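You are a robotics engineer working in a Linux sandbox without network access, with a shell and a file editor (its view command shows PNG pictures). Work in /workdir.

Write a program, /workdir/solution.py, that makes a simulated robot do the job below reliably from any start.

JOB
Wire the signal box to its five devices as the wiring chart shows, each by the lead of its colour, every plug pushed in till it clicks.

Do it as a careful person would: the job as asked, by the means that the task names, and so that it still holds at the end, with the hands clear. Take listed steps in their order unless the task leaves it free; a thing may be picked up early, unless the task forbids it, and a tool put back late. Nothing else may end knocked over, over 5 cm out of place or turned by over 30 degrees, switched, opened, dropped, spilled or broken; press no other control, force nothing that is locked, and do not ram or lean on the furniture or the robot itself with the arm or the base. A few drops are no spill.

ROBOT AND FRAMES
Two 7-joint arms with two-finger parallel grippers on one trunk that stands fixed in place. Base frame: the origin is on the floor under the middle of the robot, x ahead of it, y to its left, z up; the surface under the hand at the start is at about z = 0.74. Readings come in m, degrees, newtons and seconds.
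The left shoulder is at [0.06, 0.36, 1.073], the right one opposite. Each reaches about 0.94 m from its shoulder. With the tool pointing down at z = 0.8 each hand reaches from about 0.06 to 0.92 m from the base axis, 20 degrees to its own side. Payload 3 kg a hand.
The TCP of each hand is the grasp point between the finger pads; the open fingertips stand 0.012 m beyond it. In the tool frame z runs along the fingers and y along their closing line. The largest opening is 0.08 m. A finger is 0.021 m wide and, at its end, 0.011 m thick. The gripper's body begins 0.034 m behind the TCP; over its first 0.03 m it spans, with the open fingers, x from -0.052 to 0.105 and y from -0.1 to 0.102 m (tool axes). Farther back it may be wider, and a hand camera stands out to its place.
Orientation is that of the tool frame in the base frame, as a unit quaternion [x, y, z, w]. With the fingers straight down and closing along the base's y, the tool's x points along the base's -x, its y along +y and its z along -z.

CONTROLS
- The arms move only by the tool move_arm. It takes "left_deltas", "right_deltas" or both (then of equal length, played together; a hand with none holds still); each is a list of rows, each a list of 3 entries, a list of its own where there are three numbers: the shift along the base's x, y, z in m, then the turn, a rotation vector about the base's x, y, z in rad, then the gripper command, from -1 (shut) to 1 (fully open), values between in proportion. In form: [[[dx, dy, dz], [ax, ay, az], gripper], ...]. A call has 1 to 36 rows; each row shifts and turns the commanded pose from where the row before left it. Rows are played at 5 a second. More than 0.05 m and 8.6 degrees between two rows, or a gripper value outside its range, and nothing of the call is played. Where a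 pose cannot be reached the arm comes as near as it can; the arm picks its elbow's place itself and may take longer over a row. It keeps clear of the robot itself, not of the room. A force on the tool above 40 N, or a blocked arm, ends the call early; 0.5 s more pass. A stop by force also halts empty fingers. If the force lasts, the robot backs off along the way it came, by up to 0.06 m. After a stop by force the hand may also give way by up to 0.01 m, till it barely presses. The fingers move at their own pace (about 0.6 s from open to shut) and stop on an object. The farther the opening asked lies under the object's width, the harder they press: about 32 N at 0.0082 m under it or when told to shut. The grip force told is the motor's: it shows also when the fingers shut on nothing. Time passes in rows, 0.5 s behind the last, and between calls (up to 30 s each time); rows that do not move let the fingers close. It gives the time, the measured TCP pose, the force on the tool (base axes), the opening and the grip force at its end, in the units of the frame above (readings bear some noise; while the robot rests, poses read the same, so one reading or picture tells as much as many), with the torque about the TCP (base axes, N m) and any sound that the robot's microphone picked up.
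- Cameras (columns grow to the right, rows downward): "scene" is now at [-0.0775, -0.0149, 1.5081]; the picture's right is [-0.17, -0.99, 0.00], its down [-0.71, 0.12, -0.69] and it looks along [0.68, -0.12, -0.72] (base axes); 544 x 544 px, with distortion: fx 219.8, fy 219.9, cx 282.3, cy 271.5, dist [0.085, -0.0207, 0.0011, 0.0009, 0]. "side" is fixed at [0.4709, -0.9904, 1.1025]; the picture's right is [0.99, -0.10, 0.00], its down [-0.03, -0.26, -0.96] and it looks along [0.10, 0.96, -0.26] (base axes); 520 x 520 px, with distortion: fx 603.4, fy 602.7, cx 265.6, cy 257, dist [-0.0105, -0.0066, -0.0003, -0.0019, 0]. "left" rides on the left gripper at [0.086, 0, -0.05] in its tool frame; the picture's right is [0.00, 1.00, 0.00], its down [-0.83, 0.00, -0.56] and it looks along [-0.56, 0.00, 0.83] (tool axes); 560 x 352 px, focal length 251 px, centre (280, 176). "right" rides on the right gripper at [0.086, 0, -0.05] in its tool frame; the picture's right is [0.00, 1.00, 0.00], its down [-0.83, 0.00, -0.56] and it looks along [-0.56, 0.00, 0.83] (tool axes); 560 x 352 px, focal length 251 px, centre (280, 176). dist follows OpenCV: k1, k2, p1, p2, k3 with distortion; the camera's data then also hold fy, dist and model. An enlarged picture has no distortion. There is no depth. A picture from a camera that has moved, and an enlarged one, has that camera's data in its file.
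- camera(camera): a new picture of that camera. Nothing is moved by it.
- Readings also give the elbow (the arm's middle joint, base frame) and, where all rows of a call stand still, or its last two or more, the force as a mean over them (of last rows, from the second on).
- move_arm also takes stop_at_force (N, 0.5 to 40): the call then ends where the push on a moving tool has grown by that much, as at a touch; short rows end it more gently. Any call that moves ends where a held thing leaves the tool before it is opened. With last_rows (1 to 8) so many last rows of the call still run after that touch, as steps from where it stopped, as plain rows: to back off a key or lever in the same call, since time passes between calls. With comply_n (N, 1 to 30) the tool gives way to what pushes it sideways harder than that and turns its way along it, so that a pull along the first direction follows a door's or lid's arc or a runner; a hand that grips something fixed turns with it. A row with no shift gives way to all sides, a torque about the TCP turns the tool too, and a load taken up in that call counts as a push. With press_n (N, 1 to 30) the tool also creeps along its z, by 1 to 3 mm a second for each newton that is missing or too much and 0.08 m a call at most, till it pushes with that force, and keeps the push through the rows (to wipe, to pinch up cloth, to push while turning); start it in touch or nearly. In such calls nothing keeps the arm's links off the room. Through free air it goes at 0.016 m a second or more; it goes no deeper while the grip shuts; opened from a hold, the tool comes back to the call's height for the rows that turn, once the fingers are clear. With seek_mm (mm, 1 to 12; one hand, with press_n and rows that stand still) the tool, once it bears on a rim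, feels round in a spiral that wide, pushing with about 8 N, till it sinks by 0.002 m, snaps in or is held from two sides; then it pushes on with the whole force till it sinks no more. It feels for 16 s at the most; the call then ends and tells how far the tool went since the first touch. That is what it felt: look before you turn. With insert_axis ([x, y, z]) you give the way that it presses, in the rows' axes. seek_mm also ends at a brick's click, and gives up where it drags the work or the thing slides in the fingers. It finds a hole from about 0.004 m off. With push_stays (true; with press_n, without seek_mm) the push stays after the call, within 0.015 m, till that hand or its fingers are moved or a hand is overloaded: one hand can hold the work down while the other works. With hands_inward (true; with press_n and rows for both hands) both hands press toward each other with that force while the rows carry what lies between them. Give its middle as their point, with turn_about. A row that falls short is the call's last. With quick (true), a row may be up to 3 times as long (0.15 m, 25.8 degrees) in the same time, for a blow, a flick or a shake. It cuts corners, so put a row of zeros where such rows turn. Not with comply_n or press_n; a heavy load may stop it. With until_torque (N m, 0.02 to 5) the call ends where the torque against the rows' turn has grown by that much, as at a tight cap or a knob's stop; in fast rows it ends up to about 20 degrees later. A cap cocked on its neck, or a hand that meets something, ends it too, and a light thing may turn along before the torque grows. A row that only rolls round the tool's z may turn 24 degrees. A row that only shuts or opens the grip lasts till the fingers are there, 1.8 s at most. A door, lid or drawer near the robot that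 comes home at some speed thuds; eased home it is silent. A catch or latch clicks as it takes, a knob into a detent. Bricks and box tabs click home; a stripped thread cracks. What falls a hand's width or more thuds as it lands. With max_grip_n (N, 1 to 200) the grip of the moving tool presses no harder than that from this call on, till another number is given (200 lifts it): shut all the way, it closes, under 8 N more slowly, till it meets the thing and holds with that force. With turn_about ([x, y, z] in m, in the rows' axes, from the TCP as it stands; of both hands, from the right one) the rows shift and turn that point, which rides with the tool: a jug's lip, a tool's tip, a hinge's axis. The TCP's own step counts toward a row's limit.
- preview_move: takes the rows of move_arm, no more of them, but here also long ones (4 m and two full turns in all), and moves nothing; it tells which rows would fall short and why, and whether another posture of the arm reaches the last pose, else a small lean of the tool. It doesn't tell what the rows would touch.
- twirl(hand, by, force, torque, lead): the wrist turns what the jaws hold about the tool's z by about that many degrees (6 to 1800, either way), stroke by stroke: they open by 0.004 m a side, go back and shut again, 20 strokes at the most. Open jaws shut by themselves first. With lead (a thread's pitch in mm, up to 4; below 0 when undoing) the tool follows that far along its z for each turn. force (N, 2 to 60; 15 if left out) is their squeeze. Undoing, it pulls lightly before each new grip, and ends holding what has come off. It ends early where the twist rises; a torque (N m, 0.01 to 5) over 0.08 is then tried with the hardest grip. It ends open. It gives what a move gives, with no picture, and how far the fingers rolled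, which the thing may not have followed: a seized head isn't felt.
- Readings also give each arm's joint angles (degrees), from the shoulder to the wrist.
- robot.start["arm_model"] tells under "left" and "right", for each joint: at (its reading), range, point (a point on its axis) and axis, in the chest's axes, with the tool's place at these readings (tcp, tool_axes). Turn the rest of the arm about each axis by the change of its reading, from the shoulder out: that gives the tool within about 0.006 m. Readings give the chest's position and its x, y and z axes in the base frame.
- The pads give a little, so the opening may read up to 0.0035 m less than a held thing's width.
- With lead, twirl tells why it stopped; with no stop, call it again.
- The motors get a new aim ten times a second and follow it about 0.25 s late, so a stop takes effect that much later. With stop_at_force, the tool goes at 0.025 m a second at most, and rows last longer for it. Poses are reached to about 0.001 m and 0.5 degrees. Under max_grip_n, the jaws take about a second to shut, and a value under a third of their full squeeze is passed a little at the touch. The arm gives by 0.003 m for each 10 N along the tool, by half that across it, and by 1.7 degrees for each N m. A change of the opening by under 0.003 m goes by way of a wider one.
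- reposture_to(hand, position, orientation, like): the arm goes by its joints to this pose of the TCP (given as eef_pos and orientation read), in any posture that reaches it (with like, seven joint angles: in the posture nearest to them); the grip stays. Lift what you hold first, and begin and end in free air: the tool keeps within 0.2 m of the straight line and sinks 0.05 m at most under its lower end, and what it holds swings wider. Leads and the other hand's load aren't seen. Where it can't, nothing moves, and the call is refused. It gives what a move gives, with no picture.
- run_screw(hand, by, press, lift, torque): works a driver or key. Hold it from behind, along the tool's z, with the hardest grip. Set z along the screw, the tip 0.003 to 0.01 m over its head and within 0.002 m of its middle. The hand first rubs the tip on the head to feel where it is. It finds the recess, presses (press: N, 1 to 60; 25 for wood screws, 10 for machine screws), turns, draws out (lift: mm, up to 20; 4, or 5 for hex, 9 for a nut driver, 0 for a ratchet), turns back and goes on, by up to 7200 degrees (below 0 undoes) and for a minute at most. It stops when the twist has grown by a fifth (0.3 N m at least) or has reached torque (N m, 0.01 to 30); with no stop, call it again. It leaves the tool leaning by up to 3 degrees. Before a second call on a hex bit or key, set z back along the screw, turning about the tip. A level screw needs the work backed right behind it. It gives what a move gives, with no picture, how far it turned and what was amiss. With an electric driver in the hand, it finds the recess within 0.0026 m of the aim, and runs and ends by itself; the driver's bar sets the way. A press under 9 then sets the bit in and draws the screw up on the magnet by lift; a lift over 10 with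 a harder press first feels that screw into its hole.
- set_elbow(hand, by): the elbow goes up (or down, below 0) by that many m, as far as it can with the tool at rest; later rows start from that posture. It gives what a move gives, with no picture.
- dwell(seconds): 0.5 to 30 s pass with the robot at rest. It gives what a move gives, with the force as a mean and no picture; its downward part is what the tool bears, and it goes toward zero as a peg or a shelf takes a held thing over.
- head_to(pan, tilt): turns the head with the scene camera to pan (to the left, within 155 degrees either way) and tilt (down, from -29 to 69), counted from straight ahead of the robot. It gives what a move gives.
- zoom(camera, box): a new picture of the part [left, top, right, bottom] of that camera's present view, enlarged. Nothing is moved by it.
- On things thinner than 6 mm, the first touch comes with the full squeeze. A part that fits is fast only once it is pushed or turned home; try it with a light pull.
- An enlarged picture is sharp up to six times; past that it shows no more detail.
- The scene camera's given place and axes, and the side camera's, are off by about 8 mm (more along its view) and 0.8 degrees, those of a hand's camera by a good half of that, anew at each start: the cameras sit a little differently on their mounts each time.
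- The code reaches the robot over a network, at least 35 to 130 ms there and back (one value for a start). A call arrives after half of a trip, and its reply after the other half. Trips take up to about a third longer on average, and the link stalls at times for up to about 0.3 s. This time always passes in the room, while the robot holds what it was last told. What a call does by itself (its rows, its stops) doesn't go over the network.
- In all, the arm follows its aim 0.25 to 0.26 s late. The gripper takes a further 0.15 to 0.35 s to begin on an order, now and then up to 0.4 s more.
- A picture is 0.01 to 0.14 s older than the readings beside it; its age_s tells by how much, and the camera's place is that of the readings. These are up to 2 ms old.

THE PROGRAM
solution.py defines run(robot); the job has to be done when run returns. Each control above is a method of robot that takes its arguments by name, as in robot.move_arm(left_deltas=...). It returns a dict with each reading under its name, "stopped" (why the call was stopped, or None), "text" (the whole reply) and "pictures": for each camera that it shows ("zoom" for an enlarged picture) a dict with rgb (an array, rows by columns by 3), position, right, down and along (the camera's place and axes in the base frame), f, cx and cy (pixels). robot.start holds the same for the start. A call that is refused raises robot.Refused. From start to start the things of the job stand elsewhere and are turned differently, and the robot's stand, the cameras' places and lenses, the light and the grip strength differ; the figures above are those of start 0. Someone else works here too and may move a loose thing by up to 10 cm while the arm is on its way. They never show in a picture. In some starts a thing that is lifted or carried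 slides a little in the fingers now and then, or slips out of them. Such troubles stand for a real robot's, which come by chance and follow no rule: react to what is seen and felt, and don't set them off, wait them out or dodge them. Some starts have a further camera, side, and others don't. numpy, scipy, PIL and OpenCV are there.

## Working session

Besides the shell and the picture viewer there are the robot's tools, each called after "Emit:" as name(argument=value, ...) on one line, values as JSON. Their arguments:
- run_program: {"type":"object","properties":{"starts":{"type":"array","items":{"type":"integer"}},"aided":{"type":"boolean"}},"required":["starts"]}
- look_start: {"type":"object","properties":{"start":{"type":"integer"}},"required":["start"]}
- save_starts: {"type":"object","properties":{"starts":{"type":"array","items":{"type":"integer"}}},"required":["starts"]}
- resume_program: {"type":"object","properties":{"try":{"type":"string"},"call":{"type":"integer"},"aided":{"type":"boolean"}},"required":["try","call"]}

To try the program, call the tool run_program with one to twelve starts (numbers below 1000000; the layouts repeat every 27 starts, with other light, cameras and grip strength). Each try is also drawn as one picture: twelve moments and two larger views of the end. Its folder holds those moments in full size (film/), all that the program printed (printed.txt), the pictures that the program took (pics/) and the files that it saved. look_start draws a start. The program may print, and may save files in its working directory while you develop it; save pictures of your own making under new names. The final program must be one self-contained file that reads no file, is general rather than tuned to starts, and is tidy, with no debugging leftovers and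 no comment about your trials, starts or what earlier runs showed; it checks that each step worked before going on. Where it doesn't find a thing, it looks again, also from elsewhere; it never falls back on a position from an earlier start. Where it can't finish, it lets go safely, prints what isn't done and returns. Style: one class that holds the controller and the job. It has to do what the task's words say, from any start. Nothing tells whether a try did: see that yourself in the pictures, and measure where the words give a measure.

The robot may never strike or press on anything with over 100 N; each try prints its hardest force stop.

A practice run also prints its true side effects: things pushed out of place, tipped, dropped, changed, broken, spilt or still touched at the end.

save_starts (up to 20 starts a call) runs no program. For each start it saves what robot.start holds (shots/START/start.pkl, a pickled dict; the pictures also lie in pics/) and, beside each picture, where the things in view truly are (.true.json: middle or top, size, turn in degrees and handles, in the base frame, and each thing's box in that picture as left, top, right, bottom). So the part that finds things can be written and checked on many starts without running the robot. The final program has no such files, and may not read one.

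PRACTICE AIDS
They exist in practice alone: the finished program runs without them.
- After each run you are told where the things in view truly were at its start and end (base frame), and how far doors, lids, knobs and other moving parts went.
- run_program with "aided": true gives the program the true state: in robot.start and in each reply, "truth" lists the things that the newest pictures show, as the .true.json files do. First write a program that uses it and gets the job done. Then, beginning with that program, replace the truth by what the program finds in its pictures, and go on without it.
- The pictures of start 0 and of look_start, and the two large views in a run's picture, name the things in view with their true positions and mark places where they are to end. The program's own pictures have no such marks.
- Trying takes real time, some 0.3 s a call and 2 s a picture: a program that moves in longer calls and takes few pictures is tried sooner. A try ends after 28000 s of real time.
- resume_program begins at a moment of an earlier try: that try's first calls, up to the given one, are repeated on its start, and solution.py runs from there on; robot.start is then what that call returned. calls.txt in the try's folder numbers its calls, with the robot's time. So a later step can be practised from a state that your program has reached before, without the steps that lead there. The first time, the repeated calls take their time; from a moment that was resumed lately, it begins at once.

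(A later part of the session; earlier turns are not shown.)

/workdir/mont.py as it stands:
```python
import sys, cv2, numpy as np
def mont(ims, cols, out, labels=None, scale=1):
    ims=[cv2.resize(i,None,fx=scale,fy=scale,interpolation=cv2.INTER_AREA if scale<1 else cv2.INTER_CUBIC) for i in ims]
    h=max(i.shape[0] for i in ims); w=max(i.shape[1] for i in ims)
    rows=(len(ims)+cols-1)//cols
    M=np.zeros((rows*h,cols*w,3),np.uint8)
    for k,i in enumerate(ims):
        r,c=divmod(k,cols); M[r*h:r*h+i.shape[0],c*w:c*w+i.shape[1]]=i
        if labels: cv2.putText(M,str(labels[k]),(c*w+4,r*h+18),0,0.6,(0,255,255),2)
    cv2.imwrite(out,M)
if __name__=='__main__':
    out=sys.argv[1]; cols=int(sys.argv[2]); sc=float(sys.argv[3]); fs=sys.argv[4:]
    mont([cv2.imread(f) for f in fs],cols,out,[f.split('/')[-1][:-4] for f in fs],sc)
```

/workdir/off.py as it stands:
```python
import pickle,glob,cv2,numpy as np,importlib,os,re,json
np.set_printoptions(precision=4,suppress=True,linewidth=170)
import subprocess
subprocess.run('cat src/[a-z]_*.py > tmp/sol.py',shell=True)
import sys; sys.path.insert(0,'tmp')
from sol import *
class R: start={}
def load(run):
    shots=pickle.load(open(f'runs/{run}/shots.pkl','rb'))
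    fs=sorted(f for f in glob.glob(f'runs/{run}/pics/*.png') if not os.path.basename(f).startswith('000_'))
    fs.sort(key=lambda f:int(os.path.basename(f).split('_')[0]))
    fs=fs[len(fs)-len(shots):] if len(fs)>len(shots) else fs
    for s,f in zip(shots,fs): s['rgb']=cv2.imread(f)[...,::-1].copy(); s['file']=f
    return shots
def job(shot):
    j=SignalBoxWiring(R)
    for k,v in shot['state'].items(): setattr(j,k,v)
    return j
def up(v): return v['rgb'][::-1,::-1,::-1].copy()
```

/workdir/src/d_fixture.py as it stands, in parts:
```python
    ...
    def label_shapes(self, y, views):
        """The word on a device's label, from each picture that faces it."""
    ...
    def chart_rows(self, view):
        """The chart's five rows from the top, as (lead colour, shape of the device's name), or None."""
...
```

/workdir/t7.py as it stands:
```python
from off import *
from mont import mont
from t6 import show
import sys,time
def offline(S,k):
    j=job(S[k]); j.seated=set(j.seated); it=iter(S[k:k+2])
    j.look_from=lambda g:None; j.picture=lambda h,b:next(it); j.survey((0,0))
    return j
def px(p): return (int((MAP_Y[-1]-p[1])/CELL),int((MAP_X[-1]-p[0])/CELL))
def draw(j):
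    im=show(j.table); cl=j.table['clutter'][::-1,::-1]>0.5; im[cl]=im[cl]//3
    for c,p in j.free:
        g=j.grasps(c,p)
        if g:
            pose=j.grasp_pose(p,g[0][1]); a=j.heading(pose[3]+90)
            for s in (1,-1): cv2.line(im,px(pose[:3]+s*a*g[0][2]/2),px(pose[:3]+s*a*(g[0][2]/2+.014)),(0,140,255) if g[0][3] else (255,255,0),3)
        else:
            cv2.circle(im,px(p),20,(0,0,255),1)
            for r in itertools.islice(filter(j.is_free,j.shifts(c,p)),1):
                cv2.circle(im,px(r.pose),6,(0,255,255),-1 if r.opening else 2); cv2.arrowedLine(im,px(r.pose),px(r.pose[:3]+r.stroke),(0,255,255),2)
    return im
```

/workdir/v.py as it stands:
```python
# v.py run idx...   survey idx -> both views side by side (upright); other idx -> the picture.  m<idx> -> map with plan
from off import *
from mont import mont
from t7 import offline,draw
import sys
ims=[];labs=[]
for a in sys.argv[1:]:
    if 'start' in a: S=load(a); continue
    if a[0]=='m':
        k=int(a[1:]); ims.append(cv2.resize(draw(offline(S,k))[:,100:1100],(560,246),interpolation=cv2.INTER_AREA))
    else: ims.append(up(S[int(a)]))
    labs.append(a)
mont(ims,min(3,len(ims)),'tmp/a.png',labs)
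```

Emit:
run_program(starts=[56,57,60,67,68,74,77,79,80,64,73,59])

```text
start 56: the program ran to its end; ended at 825 s after 404 calls; force stops 0; side effects: none; picture: runs/021_start56/film.png
truly, at the start (base frame, m): blue lead middle [0.59, -0.082, 0.743]; blue plug middle [0.59, 0.184, 0.749], turned -179.0 degrees; blue plug middle [0.59, -0.348, 0.749], turned 0.0 degrees; green lead middle [0.439, -0.118, 0.744]; green plug middle [0.443, 0.148, 0.748], turned -2.0 degrees; green plug middle [0.429, -0.385, 0.748], turned 178.0 degrees; red lead middle [0.549, -0.019, 0.743]; red plug middle [0.546, 0.248, 0.749], turned -179.0 degrees; red plug middle [0.553, -0.285, 0.749], turned -179.0 degrees; yellow lead middle [0.669, -0.067, 0.743]; yellow plug middle [0.688, 0.199, 0.749], turned -4.0 degrees; yellow plug middle [0.65, -0.333, 0.749], turned 176.0 degrees; white lead middle [0.506, -0.147, 0.744]; white plug middle [0.502, 0.12, 0.748], turned 0.0 degrees; white plug middle [0.505, -0.413, 0.748], turned -180.0 degrees; setting torch middle [0.52, 0.504, 0.803], turned -90.0 degrees
truly, at the end (base frame, m): blue lead middle [0.582, 0.076, 0.758]; blue plug middle [0.702, 0.23, 0.78], turned -90.0 degrees; blue plug middle [0.702, -0.076, 0.78], turned -91.0 degrees; green lead middle [0.564, 0.115, 0.759]; green plug middle [0.702, 0.145, 0.78], turned -90.0 degrees; green plug middle [0.702, 0.062, 0.78], turned -90.0 degrees; red lead middle [0.563, -0.173, 0.76]; red plug middle [0.702, -0.122, 0.78], turned -90.0 degrees; red plug middle [0.702, -0.205, 0.78], turned -90.0 degrees; yellow lead middle [0.585, -0.131, 0.756]; yellow plug middle [0.702, 0.016, 0.78], turned 90.0 degrees; yellow plug middle [0.702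, -0.29, 0.78], turned 90.0 degrees; white lead middle [0.591, -0.203, 0.76]; white plug middle [0.702, -0.03, 0.78], turned -90.0 degrees; white plug middle [0.702, -0.375, 0.78], turned -90.0 degrees; setting torch middle [0.52, 0.504, 0.803], turned -90.0 degrees
seated 10 clock 824.6 real 1315 face [ 0.718  -0.0302  0.7393]

start 57: the program ran to its end; ended at 805 s after 372 calls; force stops 1, the hardest at 40 N; side effects: none; picture: runs/021_start57/film.png
truly, at the start (base frame, m): blue lead middle [0.634, 0.063, 0.743]; blue plug middle [0.672, 0.324, 0.749], turned 176.0 degrees; blue plug middle [0.596, -0.198, 0.749], turned -5.0 degrees; green lead middle [0.464, 0.107, 0.744]; green plug middle [0.49, 0.372, 0.748], turned -6.0 degrees; green plug middle [0.432, -0.158, 0.748], turned 174.0 degrees; red lead middle [0.548, 0.07, 0.746]; red plug middle [0.548, 0.336, 0.748], turned 0.0 degrees; red plug middle [0.513, -0.194, 0.748], turned 166.0 degrees; yellow lead middle [0.639, -0.016, 0.745]; yellow plug middle [0.624, 0.246, 0.748], turned 173.0 degrees; yellow plug middle [0.66, -0.279, 0.748], turned 3.0 degrees; white lead middle [0.531, -0.054, 0.744]; white plug middle [0.504, 0.21, 0.748], turned 7.0 degrees; white plug middle [0.564, -0.317, 0.748], turned -165.0 degrees; short top plate middle [0.612, -0.485, 0.757], turned -88.0 degrees
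truly, at the end (base frame, m): blue lead middle [0.583, 0.17, 0.757]; blue plug middle [0.702, 0.33, 0.78], turned -88.0 degrees; blue plug middle [0.702, 0.024, 0.78], turned -92.0 degrees; green lead middle [0.564, 0.216, 0.76]; green plug middle [0.702, 0.245, 0.78], turned -91.0 degrees; green plug middle [0.702, 0.162, 0.78], turned -88.0 degrees; red lead middle [0.564, -0.076, 0.759]; red plug middle [0.702, -0.022, 0.78], turned -90.0 degrees; red plug middle [0.703, -0.105, 0.78], turned -90.0 degrees; yellow lead middle [0.585, -0.034, 0.756]; yellow plug middle [0.702, 0.116, 0.78], turned -91.0 degrees; yellow plug middle [0.702, -0.19, 0.78], turned -89.0 degrees; white lead middle [0.591, -0.104, 0.76]; white plug middle [0.702, 0.07, 0.78], turned -90.0 degrees; white plug middle [0.703, -0.275, 0.78], turned -90.0 degrees; setting torch middle [0.52, 0.604, 0.803], turned -90.0 degrees
seated 10 clock 805.0 real 1270 face [0.7176 0.0705 0.7399]

start 60: the program ran to its end; ended at 785 s after 372 calls; force stops 0; side effects: none; picture: runs/021_start60/film.png
truly, at the start (base frame, m): blue lead middle [0.638, -0.006, 0.743]; blue plug middle [0.634, 0.261, 0.749], turned -179.0 degrees; blue plug middle [0.642, -0.272, 0.749], turned 1.0 degrees; green lead middle [0.497, -0.039, 0.744]; green plug middle [0.506, 0.228, 0.748], turned -2.0 degrees; green plug middle [0.483, -0.305, 0.748], turned 178.0 degrees; red lead middle [0.555, 0.048, 0.744]; red plug middle [0.537, 0.313, 0.748], turned -178.0 degrees; red plug middle [0.585, -0.216, 0.748], turned 7.0 degrees; yellow lead middle [0.743, 0.034, 0.743]; yellow plug middle [0.743, 0.3, 0.749], turned 0.0 degrees; yellow plug middle [0.742, -0.233, 0.749], turned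 180.0 degrees; white lead middle [0.595, -0.103, 0.745]; white plug middle [0.622, 0.159, 0.748], turned -177.0 degrees; white plug middle [0.558, -0.365, 0.748], turned -1.0 degrees; setting torch middle [0.57, 0.554, 0.803], turned -90.0 degrees
truly, at the end (base frame, m): blue lead middle [0.633, 0.122, 0.758]; blue plug middle [0.752, 0.28, 0.78], turned -90.0 degrees; blue plug middle [0.752, -0.026, 0.78], turned -88.0 degrees; green lead middle [0.614, 0.167, 0.759]; green plug middle [0.752, 0.195, 0.78], turned -90.0 degrees; green plug middle [0.752, 0.112, 0.78], turned -92.0 degrees; red lead middle [0.614, -0.125, 0.76]; red plug middle [0.752, -0.072, 0.78], turned 90.0 degrees; red plug middle [0.752, -0.155, 0.78], turned 89.0 degrees; yellow lead middle [0.691, -0.11, 0.757]; yellow plug middle [0.752, 0.066, 0.78], turned 90.0 degrees; yellow plug middle [0.752, -0.24, 0.78], turned 88.0 degrees; white lead middle [0.643, -0.153, 0.759]; white plug middle [0.752, 0.02, 0.78], turned -91.0 degrees; white plug middle [0.753, -0.325, 0.78], turned 89.0 degrees; short top plate middle [0.662, -0.535, 0.757], turned -88.0 degrees
seated 10 clock 785.2 real 1149 face [0.7683 0.02   0.74  ]

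start 67: the program ran to its end; ended at 967 s after 459 calls; force stops 0; side effects: none; picture: runs/021_start67/film.png
truly, at the start (base frame, m): blue lead middle [0.68, -0.152, 0.744]; blue plug middle [0.636, 0.105, 0.749], turned 21.0 degrees; blue plug middle [0.677, -0.418, 0.748], turned -178.0 degrees; green lead middle [0.473, 0.007, 0.744]; green plug middle [0.474, 0.274, 0.748], turned -1.0 degrees; green plug middle [0.465, -0.259, 0.748], turned 179.0 degrees; red lead middle [0.621, -0.005, 0.745]; red plug middle [0.574, 0.257, 0.748], turned -169.0 degrees; red plug middle [0.7, -0.255, 0.749], turned 26.0 degrees; yellow lead middle [0.664, -0.077, 0.743]; yellow plug middle [0.677, 0.189, 0.749], turned -1.0 degrees; yellow plug middle [0.655, -0.344, 0.749], turned 179.0 degrees; white lead middle [0.529, -0.088, 0.744]; white plug middle [0.507, 0.177, 0.748], turned 4.0 degrees; white plug middle [0.546, -0.354, 0.748], turned -176.0 degrees; setting torch middle [0.52, 0.504, 0.803], turned -90.0 degrees
truly, at the end (base frame, m): blue lead middle [0.585, 0.065, 0.758]; blue plug middle [0.702, 0.23, 0.78], turned -90.0 degrees; blue plug middle [0.702, -0.076, 0.78], turned -89.0 degrees; green lead middle [0.564, 0.115, 0.759]; green plug middle [0.702, 0.145, 0.78], turned -90.0 degrees; green plug middle [0.702, 0.062, 0.78], turned -89.0 degrees; red lead middle [0.573, -0.134, 0.764]; red plug middle [0.703, -0.122, 0.78], turned 89.0 degrees; red plug middle [0.703, -0.205, 0.78], turned 90.0 degrees; yellow lead middle [0.584, -0.121, 0.758]; yellow plug middle [0.702, 0.016, 0.78], turned -90.0 degrees; yellow plug middle [0.702, -0.289, 0.78], turned -92.0 degrees; white lead middle [0.592, -0.199, 0.763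]; white plug middle [0.702, -0.03, 0.78], turned -91.0 degrees; white plug middle [0.703, -0.375, 0.78], turned -90.0 degrees; setting torch middle [0.52, 0.504, 0.803], turned -90.0 degrees
seated 10 clock 966.6 real 1519 face [ 0.718  -0.0293  0.7401]

start 68: the program ran to its end; ended at 786 s after 380 calls; force stops 0; side effects: none; picture: runs/021_start68/film.png
truly, at the start (base frame, m): blue lead middle [0.635, -0.19, 0.747]; blue plug middle [0.622, 0.077, 0.748], turned -175.0 degrees; blue plug middle [0.681, -0.45, 0.748], turned 15.0 degrees; green lead middle [0.454, -0.161, 0.744]; green plug middle [0.45, 0.105, 0.748], turned 0.0 degrees; green plug middle [0.451, -0.428, 0.748], turned -180.0 degrees; red lead middle [0.683, -0.223, 0.75]; red plug middle [0.689, 0.04, 0.748], turned -171.0 degrees; red plug middle [0.618, -0.478, 0.748], turned -23.0 degrees; yellow lead middle [0.629, -0.049, 0.744]; yellow plug middle [0.568, 0.21, 0.748], turned 12.0 degrees; yellow plug middle [0.686, -0.308, 0.748], turned -173.0 degrees; white lead middle [0.508, -0.121, 0.744]; white plug middle [0.511, 0.145, 0.748], turned -1.0 degrees; white plug middle [0.499, -0.387, 0.748], turned 179.0 degrees; setting torch middle [0.52, 0.454, 0.803], turned -90.0 degrees
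truly, at the end (base frame, m): blue lead middle [0.584, 0.024, 0.757]; blue plug middle [0.702, 0.18, 0.78], turned 90.0 degrees; blue plug middle [0.702, -0.126, 0.78], turned 90.0 degrees; green lead middle [0.564, 0.066, 0.76]; green plug middle [0.702, 0.095, 0.78], turned -90.0 degrees; green plug middle [0.702, 0.012, 0.781], turned -86.0 degrees; red lead middle [0.564, -0.219, 0.762]; red plug middle [0.702, -0.172, 0.78], turned 89.0 degrees; red plug middle [0.702, -0.255, 0.78], turned 90.0 degrees; yellow lead middle [0.583, -0.179, 0.757]; yellow plug middle [0.702, -0.034, 0.78], turned -93.0 degrees; yellow plug middle [0.702, -0.34, 0.78], turned -90.0 degrees; white lead middle [0.591, -0.253, 0.761]; white plug middle [0.702, -0.08, 0.78], turned -92.0 degrees; white plug middle [0.702, -0.425, 0.78], turned -90.0 degrees; short top plate middle [0.612, -0.635, 0.757], turned -88.0 degrees
seated 10 clock 786.1 real 1235 face [ 0.7168 -0.0804  0.7396]

start 74: the program ran to its end; ended at 51 s after 40 calls; force stops 0; side effects: none; picture: runs/021_start74/film.png
truly, at the start (base frame, m): blue lead middle [0.585, -0.067, 0.743]; blue plug middle [0.548, 0.197, 0.749], turned 7.0 degrees; blue plug middle [0.62, -0.331, 0.749], turned 7.0 degrees; green lead middle [0.395, 0.072, 0.744]; green plug middle [0.403, 0.339, 0.748], turned -2.0 degrees; green plug middle [0.381, -0.194, 0.748], turned 178.0 degrees; red lead middle [0.511, 0.093, 0.743]; red plug middle [0.546, 0.357, 0.749], turned 174.0 degrees; red plug middle [0.48, -0.17, 0.749], turned -7.0 degrees; yellow lead middle [0.533, 0.078, 0.745]; yellow plug middle [0.497, 0.338, 0.748], turned 178.0 degrees; yellow plug middle [0.576, -0.183, 0.748], turned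 6.0 degrees; white lead middle [0.452, -0.002, 0.744]; white plug middle [0.446, 0.264, 0.748], turned 1.0 degrees; white plug middle [0.452, -0.269, 0.748], turned -179.0 degrees; setting torch middle [0.47, 0.604, 0.803], turned -90.0 degrees
truly, at the end (base frame, m): blue lead middle [0.585, -0.067, 0.743]; blue plug middle [0.548, 0.197, 0.749], turned 7.0 degrees; blue plug middle [0.62, -0.331, 0.749], turned 7.0 degrees; green lead middle [0.395, 0.072, 0.744]; green plug middle [0.403, 0.339, 0.748], turned -2.0 degrees; green plug middle [0.381, -0.194, 0.748], turned 178.0 degrees; red lead middle [0.511, 0.093, 0.743]; red plug middle [0.546, 0.357, 0.749], turned 174.0 degrees; red plug middle [0.48, -0.17, 0.749], turned -7.0 degrees; yellow lead middle [0.533, 0.078, 0.745]; yellow plug middle [0.497, 0.338, 0.748], turned 178.0 degrees; yellow plug middle [0.576, -0.183, 0.748], turned 6.0 degrees; white lead middle [0.452, -0.002, 0.744]; white plug middle [0.446, 0.264, 0.748], turned 1.0 degrees; white plug middle [0.452, -0.269, 0.748], turned -179.0 degrees; long foot plate middle [0.468, -0.485, 0.757], turned -90.0 degrees
Stopped: the wiring chart could not be read
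Not done: no lead is plugged in.
seated 0 clock 51.2 real 74 face [0.6686 0.0698 0.7401]

start 77: the program ran to its end; ended at 932 s after 425 calls; force stops 0; side effects: none; picture: runs/021_start77/film.png
truly, at the start (base frame, m): blue lead middle [0.609, -0.115, 0.745]; blue plug middle [0.589, 0.142, 0.748], turned 166.0 degrees; blue plug middle [0.667, -0.37, 0.748], turned -4.0 degrees; green lead middle [0.431, -0.032, 0.744]; green plug middle [0.427, 0.235, 0.748], turned 0.0 degrees; green plug middle [0.43, -0.298, 0.748], turned -180.0 degrees; red lead middle [0.644, -0.129, 0.744]; red plug middle [0.686, 0.132, 0.748], turned -4.0 degrees; red plug middle [0.606, -0.39, 0.748], turned 174.0 degrees; yellow lead middle [0.671, -0.028, 0.743]; yellow plug middle [0.667, 0.229, 0.749], turned -12.0 degrees; yellow plug middle [0.645, -0.273, 0.749], turned -35.0 degrees; white lead middle [0.537, 0.058, 0.744]; white plug middle [0.581, 0.321, 0.748], turned -10.0 degrees; white plug middle [0.489, -0.204, 0.748], turned 170.0 degrees; wiring chart middle [0.926, 0.045, 0.873], turned -86.0 degrees
truly, at the end (base frame, m): blue lead middle [0.601, 0.092, 0.77]; blue plug middle [0.701, 0.28, 0.78], turned 91.0 degrees; blue plug middle [0.702, -0.026, 0.78], turned -91.0 degrees; green lead middle [0.564, 0.167, 0.76]; green plug middle [0.702, 0.195, 0.78], turned -90.0 degrees; green plug middle [0.702, 0.112, 0.78], turned -88.0 degrees; red lead middle [0.574, -0.118, 0.756]; red plug middle [0.702, -0.071, 0.78], turned -89.0 degrees; red plug middle [0.703, -0.155, 0.78], turned -91.0 degrees; yellow lead middle [0.634, -0.124, 0.77]; yellow plug middle [0.702, 0.066, 0.78], turned 90.0 degrees; yellow plug middle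 [0.702, -0.24, 0.78], turned 90.0 degrees; white lead middle [0.591, -0.154, 0.761]; white plug middle [0.702, 0.02, 0.78], turned -91.0 degrees; white plug middle [0.703, -0.325, 0.78], turned -91.0 degrees; short top plate middle [0.612, -0.535, 0.757], turned -88.0 degrees
seated 10 clock 931.7 real 1571 face [0.7174 0.0211 0.7398]

start 79: the program ran to its end; ended at 889 s after 416 calls; force stops 1, the hardest at 40 N; side effects: none; picture: runs/021_start79/film.png
truly, at the start (base frame, m): blue lead middle [0.612, -0.178, 0.743]; blue plug middle [0.605, 0.089, 0.749], turned -4.0 degrees; blue plug middle [0.618, -0.444, 0.749], turned 1.0 degrees; green lead middle [0.449, -0.066, 0.744]; green plug middle [0.442, 0.201, 0.748], turned 1.0 degrees; green plug middle [0.45, -0.332, 0.748], turned -179.0 degrees; red lead middle [0.559, -0.076, 0.743]; red plug middle [0.555, 0.191, 0.749], turned -179.0 degrees; red plug middle [0.564, -0.342, 0.749], turned -179.0 degrees; yellow lead middle [0.689, -0.124, 0.743]; yellow plug middle [0.691, 0.143, 0.749], turned 0.0 degrees; yellow plug middle [0.687, -0.39, 0.749], turned 180.0 degrees; white lead middle [0.508, -0.111, 0.744]; white plug middle [0.497, 0.155, 0.748], turned 2.0 degrees; white plug middle [0.513, -0.378, 0.748], turned -178.0 degrees; wiring chart middle [0.96, 0.057, 0.873], turned -93.0 degrees
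truly, at the end (base frame, m): blue lead middle [0.582, 0.074, 0.758]; blue plug middle [0.702, 0.23, 0.78], turned -89.0 degrees; blue plug middle [0.702, -0.075, 0.78], turned -88.0 degrees; green lead middle [0.564, 0.116, 0.759]; green plug middle [0.702, 0.145, 0.78], turned -92.0 degrees; green plug middle [0.702, 0.062, 0.78], turned -89.0 degrees; red lead middle [0.563, -0.172, 0.76]; red plug middle [0.702, -0.121, 0.78], turned -90.0 degrees; red plug middle [0.702, -0.205, 0.78], turned -88.0 degrees; yellow lead middle [0.584, -0.132, 0.756]; yellow plug middle [0.702, 0.016, 0.78], turned -92.0 degrees; yellow plug middle [0.702, -0.29, 0.779], turned -92.0 degrees; white lead middle [0.591, -0.203, 0.761]; white plug middle [0.702, -0.03, 0.78], turned -93.0 degrees; white plug middle [0.703, -0.375, 0.78], turned -90.0 degrees; setting torch middle [0.52, 0.504, 0.803], turned -90.0 degrees
seated 10 clock 889.1 real 1398 face [ 0.7167 -0.0305  0.7399]

start 80: the program ran to its end; ended at 1470 s after 673 calls; force stops 0; side effects: none; picture: runs/021_start80/film.png
truly, at the start (base frame, m): blue lead middle [0.731, -0.106, 0.744]; blue plug middle [0.737, 0.161, 0.748], turned 180.0 degrees; blue plug middle [0.731, -0.372, 0.748], turned -1.0 degrees; green lead middle [0.533, 0.056, 0.744]; green plug middle [0.568, 0.32, 0.748], turned -8.0 degrees; green plug middle [0.492, -0.208, 0.748], turned 171.0 degrees; red lead middle [0.684, 0.054, 0.744]; red plug middle [0.64, 0.317, 0.748], turned -169.0 degrees; red plug middle [0.735, -0.207, 0.748], turned 8.0 degrees; yellow lead middle [0.707, 0.02, 0.745]; yellow plug middle [0.721, 0.286, 0.748], turned 0.0 degrees; yellow plug middle [0.658, -0.241, 0.748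], turned 169.0 degrees; white lead middle [0.603, -0.098, 0.744]; white plug middle [0.558, 0.164, 0.749], turned 12.0 degrees; white plug middle [0.64, -0.362, 0.748], turned -171.0 degrees; long foot plate middle [0.568, -0.535, 0.757], turned -90.0 degrees
truly, at the end (base frame, m): blue lead middle [0.644, 0.106, 0.757]; blue plug middle [0.752, 0.28, 0.78], turned -90.0 degrees; blue plug middle [0.752, -0.026, 0.78], turned -90.0 degrees; green lead middle [0.613, 0.161, 0.759]; green plug middle [0.752, 0.195, 0.78], turned -90.0 degrees; green plug middle [0.752, 0.112, 0.78], turned -90.0 degrees; red lead middle [0.629, -0.069, 0.759]; red plug middle [0.752, -0.072, 0.78], turned -90.0 degrees; red plug middle [0.753, -0.155, 0.78], turned -90.0 degrees; yellow lead middle [0.632, -0.076, 0.758]; yellow plug middle [0.752, 0.066, 0.78], turned -90.0 degrees; yellow plug middle [0.752, -0.239, 0.78], turned -93.0 degrees; white lead middle [0.692, -0.134, 0.782]; white plug middle [0.752, 0.02, 0.78], turned -89.0 degrees; white plug middle [0.752, -0.324, 0.78], turned -93.0 degrees; setting torch middle [0.57, 0.554, 0.803], turned -90.0 degrees
seated 10 clock 1469.6 real 2495 face [0.7682 0.02   0.7402]

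start 64: the program ran to its end; ended at 892 s after 421 calls; force stops 0; side effects: none; picture: runs/021_start64/film.png
truly, at the start (base frame, m): blue lead middle [0.629, -0.095, 0.745]; blue plug middle [0.613, 0.17, 0.748], turned -3.0 degrees; blue plug middle [0.631, -0.361, 0.748], turned 175.0 degrees; green lead middle [0.496, -0.055, 0.744]; green plug middle [0.516, 0.21, 0.748], turned -10.0 degrees; green plug middle [0.486, -0.321, 0.748], turned 178.0 degrees; red lead middle [0.619, 0.004, 0.744]; red plug middle [0.641, 0.267, 0.748], turned -178.0 degrees; red plug middle [0.606, -0.258, 0.748], turned 5.0 degrees; yellow lead middle [0.691, -0.074, 0.743]; yellow plug middle [0.674, 0.192, 0.749], turned 4.0 degrees; yellow plug middle [0.709, -0.34, 0.749], turned -176.0 degrees; white lead middle [0.52, 0.044, 0.744]; white plug middle [0.485, 0.308, 0.748], turned 6.0 degrees; white plug middle [0.549, -0.221, 0.748], turned -173.0 degrees; setting torch middle [0.57, 0.554, 0.803], turned -90.0 degrees
truly, at the end (base frame, m): blue lead middle [0.631, 0.127, 0.759]; blue plug middle [0.752, 0.28, 0.78], turned -90.0 degrees; blue plug middle [0.752, -0.026, 0.78], turned -90.0 degrees; green lead middle [0.645, 0.114, 0.76]; green plug middle [0.752, 0.195, 0.78], turned -90.0 degrees; green plug middle [0.752, 0.112, 0.78], turned -88.0 degrees; red lead middle [0.616, -0.109, 0.758]; red plug middle [0.752, -0.072, 0.78], turned 90.0 degrees; red plug middle [0.753, -0.155, 0.78], turned 91.0 degrees; yellow lead middle [0.633, -0.075, 0.756]; yellow plug middle [0.752, 0.066, 0.78], turned 88.0 degrees; yellow plug middle [0.752, -0.239, 0.78], turned -93.0 degrees; white lead middle [0.65, -0.135, 0.767];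 white plug middle [0.752, 0.02, 0.78], turned -90.0 degrees; white plug middle [0.753, -0.325, 0.78], turned -91.0 degrees; setting torch middle [0.57, 0.554, 0.803], turned -90.0 degrees
seated 10 clock 891.8 real 1393 face [0.7671 0.0206 0.7399]

start 73: the program ran to its end; ended at 785 s after 382 calls; force stops 0; side effects: none; picture: runs/021_start73/film.png
truly, at the start (base frame, m): blue lead middle [0.639, -0.055, 0.743]; blue plug middle [0.624, 0.211, 0.749], turned -2.0 degrees; blue plug middle [0.654, -0.321, 0.749], turned 3.0 degrees; green lead middle [0.495, 0.013, 0.744]; green plug middle [0.488, 0.279, 0.748], turned 1.0 degrees; green plug middle [0.497, -0.254, 0.748], turned -179.0 degrees; red lead middle [0.593, 0.072, 0.743]; red plug middle [0.589, 0.338, 0.749], turned -179.0 degrees; red plug middle [0.597, -0.195, 0.749], turned -179.0 degrees; yellow lead middle [0.735, -0.023, 0.743]; yellow plug middle [0.729, 0.244, 0.749], turned 1.0 degrees; yellow plug middle [0.74, -0.289, 0.749], turned -179.0 degrees; white lead middle [0.563, -0.003, 0.744]; white plug middle [0.562, 0.264, 0.748], turned 0.0 degrees; white plug middle [0.558, -0.269, 0.748], turned 180.0 degrees; long foot plate middle [0.568, -0.485, 0.757], turned -90.0 degrees
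truly, at the end (base frame, m): blue lead middle [0.632, 0.176, 0.757]; blue plug middle [0.752, 0.33, 0.78], turned -95.0 degrees; blue plug middle [0.752, 0.024, 0.78], turned -90.0 degrees; green lead middle [0.614, 0.216, 0.759]; green plug middle [0.752, 0.245, 0.78], turned -90.0 degrees; green plug middle [0.752, 0.162, 0.78], turned -90.0 degrees; red lead middle [0.614, -0.077, 0.758]; red plug middle [0.752, -0.022, 0.78], turned -91.0 degrees; red plug middle [0.752, -0.105, 0.78], turned -90.0 degrees; yellow lead middle [0.633, -0.033, 0.758]; yellow plug middle [0.752, 0.116, 0.78], turned -89.0 degrees; yellow plug middle [0.752, -0.19, 0.78], turned 87.0 degrees; white lead middle [0.639, -0.105, 0.766]; white plug middle [0.752, 0.07, 0.78], turned -89.0 degrees; white plug middle [0.752, -0.274, 0.78], turned -89.0 degrees; short top plate middle [0.662, -0.485, 0.757], turned -88.0 degrees
seated 10 clock 784.8 real 1243 face [0.7675 0.0711 0.7399]

start 59: the program ran to its end; ended at 930 s after 426 calls; force stops 0; side effects: none; picture: runs/021_start59/film.png
truly, at the start (base frame, m): blue lead middle [0.662, -0.092, 0.745]; blue plug middle [0.65, 0.175, 0.748], turned 1.0 degrees; blue plug middle [0.664, -0.359, 0.748], turned -180.0 degrees; green lead middle [0.453, 0.034, 0.744]; green plug middle [0.456, 0.3, 0.748], turned -1.0 degrees; green plug middle [0.445, -0.233, 0.748], turned 179.0 degrees; red lead middle [0.566, 0.028, 0.743]; red plug middle [0.578, 0.294, 0.749], turned 177.0 degrees; red plug middle [0.553, -0.238, 0.749], turned 177.0 degrees; yellow lead middle [0.659, 0.028, 0.743]; yellow plug middle [0.688, 0.293, 0.749], turned -6.0 degrees; yellow plug middle [0.63, -0.237, 0.749],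 turned 174.0 degrees; white lead middle [0.527, 0.062, 0.744]; white plug middle [0.533, 0.328, 0.748], turned -2.0 degrees; white plug middle [0.514, -0.204, 0.748], turned 178.0 degrees; short top plate middle [0.612, -0.485, 0.757], turned -88.0 degrees
truly, at the end (base frame, m): blue lead middle [0.582, 0.173, 0.759]; blue plug middle [0.702, 0.33, 0.78], turned -92.0 degrees; blue plug middle [0.702, 0.024, 0.78], turned -87.0 degrees; green lead middle [0.564, 0.216, 0.76]; green plug middle [0.702, 0.245, 0.78], turned -90.0 degrees; green plug middle [0.702, 0.162, 0.781], turned -86.0 degrees; red lead middle [0.568, -0.06, 0.757]; red plug middle [0.702, -0.021, 0.78], turned -92.0 degrees; red plug middle [0.702, -0.105, 0.78], turned -90.0 degrees; yellow lead middle [0.584, -0.03, 0.759]; yellow plug middle [0.702, 0.116, 0.781], turned -94.0 degrees; yellow plug middle [0.702, -0.19, 0.78], turned -90.0 degrees; white lead middle [0.59, -0.104, 0.767]; white plug middle [0.702, 0.07, 0.78], turned -90.0 degrees; white plug middle [0.702, -0.274, 0.78], turned -88.0 degrees; setting torch middle [0.52, 0.604, 0.803], turned -90.0 degrees
seated 10 clock 929.8 real 1434 face [0.7179 0.0714 0.7403]
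```

```bash
cd /workdir; python3 - <<'E'
from off import *
S=load('021_start74'); print([(i,s['who'][0],s['hand']) for i,s in enumerate(S)][11:], S[-1]['state']['wood'])
E
python3 v.py 021_start74 12 13 14 15 16 17
```

```text
[(11, 'picture_of', 'right'), (12, 'chart_picture', 'right'), (13, 'chart_picture', 'right'), (14, 'chart_picture', 'right'), (15, 'chart_picture', 'right'), (16, 'chart_picture', 'left'), (17, 'chart_picture', 'left'), (18, 'chart_picture', 'left'), (19, 'chart_picture', 'left')] {'left': array([167., 144., 107.]), 'right': array([135., 123.,  95.])}
```

View /workdir/tmp/a.png

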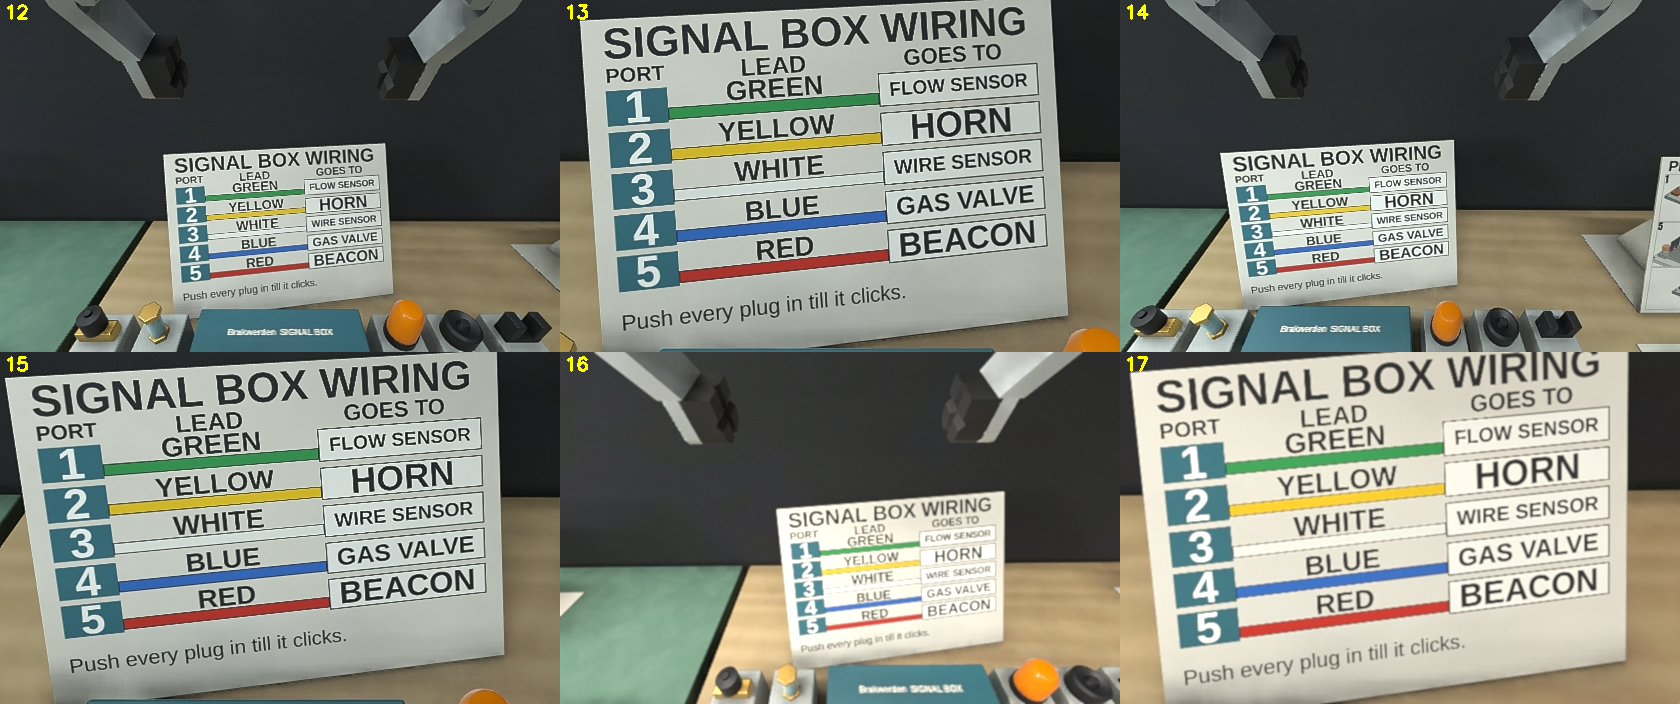

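```bash
cd /workdir && cat > t16.py <<'E'
from off import *
import sys
def go(run,show):
    S=load(run)
    V=[s for s in S if 'socket_views' in s['who']]
    C=[s for s in S if s['who'][0]=='chart_picture' and s['f']>260]
    j=job(C[0])
    labels=[j.label_shapes(y,V) for y in j.devices]
    ims=[]
    out=[]
    for c in C:
        rows=j.chart_rows(c)
        if not rows or any(n is None for _,n in rows): out.append('none'); continue
        m=np.array([[max((np.sum(name*s) for s in shapes),default=0.0) for shapes in labels] for _,name in rows])
        if show: print([r[0] for r in rows]); print(m.round(2))
        right=[1,3,4,0,2]
        d=m[range(5),right]; o=m.copy(); o[range(5),right]=-1
        out.append('min %.2f margin %.2f'%(d.min(),(d-o.max(axis=1)).min()))
        ims.append(np.hstack([r[1] for r in rows]))
    for k in range(max(map(len,labels))):
        ims.append(np.hstack([labels[i][k] if k<len(labels[i]) else np.zeros((16,160)) for i in (1,3,4,0,2)]))
    print(run,[len(l) for l in labels],out)
    if show: cv2.imwrite('tmp/a.png',cv2.resize(np.clip(128-np.vstack(ims)*2500,0,255).astype(np.uint8),None,fx=2,fy=2))
for r in sys.argv[1:]: go(r,len(sys.argv)==2)
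E
python3 t16.py 021_start74
```

```text
['green', 'yellow', 'white', 'blue', 'red']
[[ 0.21  0.68  0.14  0.11  0.21]
 [-0.01  0.17  0.15  0.98  0.11]
 [ 0.07  0.23  0.11  0.12  0.87]
 [ 0.08  0.2   0.07  0.14  0.17]
 [ 0.09  0.07  0.98  0.11  0.06]]
['green', 'yellow', 'white', 'blue', 'red']
[[ 0.21  0.68  0.13  0.09  0.2 ]
 [-0.01  0.17  0.15  0.97  0.1 ]
 [ 0.1   0.24  0.11  0.13  0.87]
 [ 0.05  0.2   0.07  0.15  0.17]
 [ 0.1   0.07  0.99  0.11  0.06]]
['green', 'yellow', 'white', 'blue', 'red']
[[ 0.2   0.73  0.1   0.1   0.19]
 [-0.03  0.19  0.16  0.98  0.12]
 [ 0.1   0.23  0.1   0.1   0.9 ]
 [ 0.05  0.22  0.07  0.14  0.16]
 [ 0.11  0.11  0.99  0.13  0.05]]
['green', 'yellow', 'white', 'blue', 'red']
[[ 0.24  0.7   0.12  0.1   0.23]
 [-0.01  0.18  0.15  0.96  0.11]
 [ 0.1   0.25  0.1   0.11  0.86]
 [ 0.01  0.22  0.07  0.12  0.17]
 [ 0.09  0.1   0.99  0.12  0.05]]
021_start74 [1, 2, 2, 1, 1] ['min 0.08 margin -0.12', 'min 0.05 margin -0.15', 'min 0.05 margin -0.17', 'min 0.01 margin -0.20']
```

View /workdir/tmp/a.png

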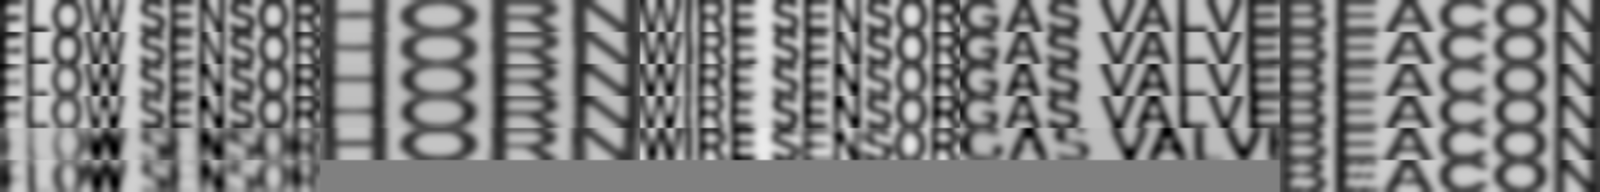

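```bash
cd /workdir && python3 v.py 021_start74 2 3 7 && python3 t16.py $(cd runs; ls -d 021_* 020_* 018_* 017_*)
```

```text
017_start28 [1, 2, 2, 1, 1] ['min 0.80 margin 0.43']
017_start29 [1, 2, 2, 1, 1] ['min 0.75 margin 0.44']
017_start30 [1, 2, 2, 1, 1] ['min 0.65 margin 0.29']
017_start47 [1, 2, 2, 1, 1] ['min 0.80 margin 0.57']
017_start50 [1, 2, 2, 1, 1] ['min 0.85 margin 0.59']
017_start53 [1, 2, 2, 1, 1] ['min 0.71 margin 0.43']
018_start10 [1, 2, 2, 1, 1] ['min 0.74 margin 0.45']
018_start11 [1, 2, 2, 1, 1] ['min 0.71 margin 0.54']
018_start12 [1, 2, 2, 1, 1] ['min 0.88 margin 0.56']
018_start4 [1, 2, 2, 1, 1] ['min 0.80 margin 0.46']
018_start5 [1, 2, 2, 1, 1] ['min 0.73 margin 0.40']
018_start7 [1, 2, 2, 1, 1] ['min 0.85 margin 0.56']
018_start9 [1, 2, 2, 1, 1] ['min 0.87 margin 0.58']
020_start15 [1, 2, 2, 1, 1] ['min 0.75 margin 0.39']
020_start16 [1, 2, 2, 1, 1] ['min 0.71 margin 0.31']
020_start17 [1, 2, 2, 1, 1] ['min 0.86 margin 0.50']
020_start18 [1, 2, 2, 1, 1] ['min 0.93 margin 0.58']
020_start19 [3, 7, 7, 3, 2] ['min 0.72 margin 0.31']
020_start21 [1, 2, 2, 1, 1] ['min 0.65 margin 0.27']
020_start22 [1, 2, 2, 1, 1] ['min 0.71 margin 0.41']
021_start56 [1, 2, 2, 1, 1] ['min 0.66 margin 0.30']
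021_start57 [1, 2, 2, 1, 1] ['min 0.82 margin 0.56']
021_start59 [1, 2, 2, 1, 1] ['min 0.90 margin 0.50']
021_start60 [1, 2, 2, 1, 1] ['min 0.83 margin 0.58']
021_start64 [1, 2, 2, 1, 1] ['min 0.87 margin 0.46']
021_start67 [1, 2, 2, 1, 1] ['min 0.69 margin 0.52']
021_start68 [1, 2, 2, 1, 1] ['min 0.81 margin 0.55']
021_start73 [1, 2, 2, 1, 1] ['min 0.82 margin 0.50']
021_start74 [1, 2, 2, 1, 1] ['min 0.08 margin -0.12', 'min 0.05 margin -0.15', 'min 0.05 margin -0.17', 'min 0.01 margin -0.20']
021_start77 [1, 2, 2, 1, 1] ['min 0.84 margin 0.49']
021_start79 [1, 2, 2, 1, 1] ['min 0.67 margin 0.42']
021_start80 [1, 2, 2, 1, 1] ['min 0.75 margin 0.38']
```

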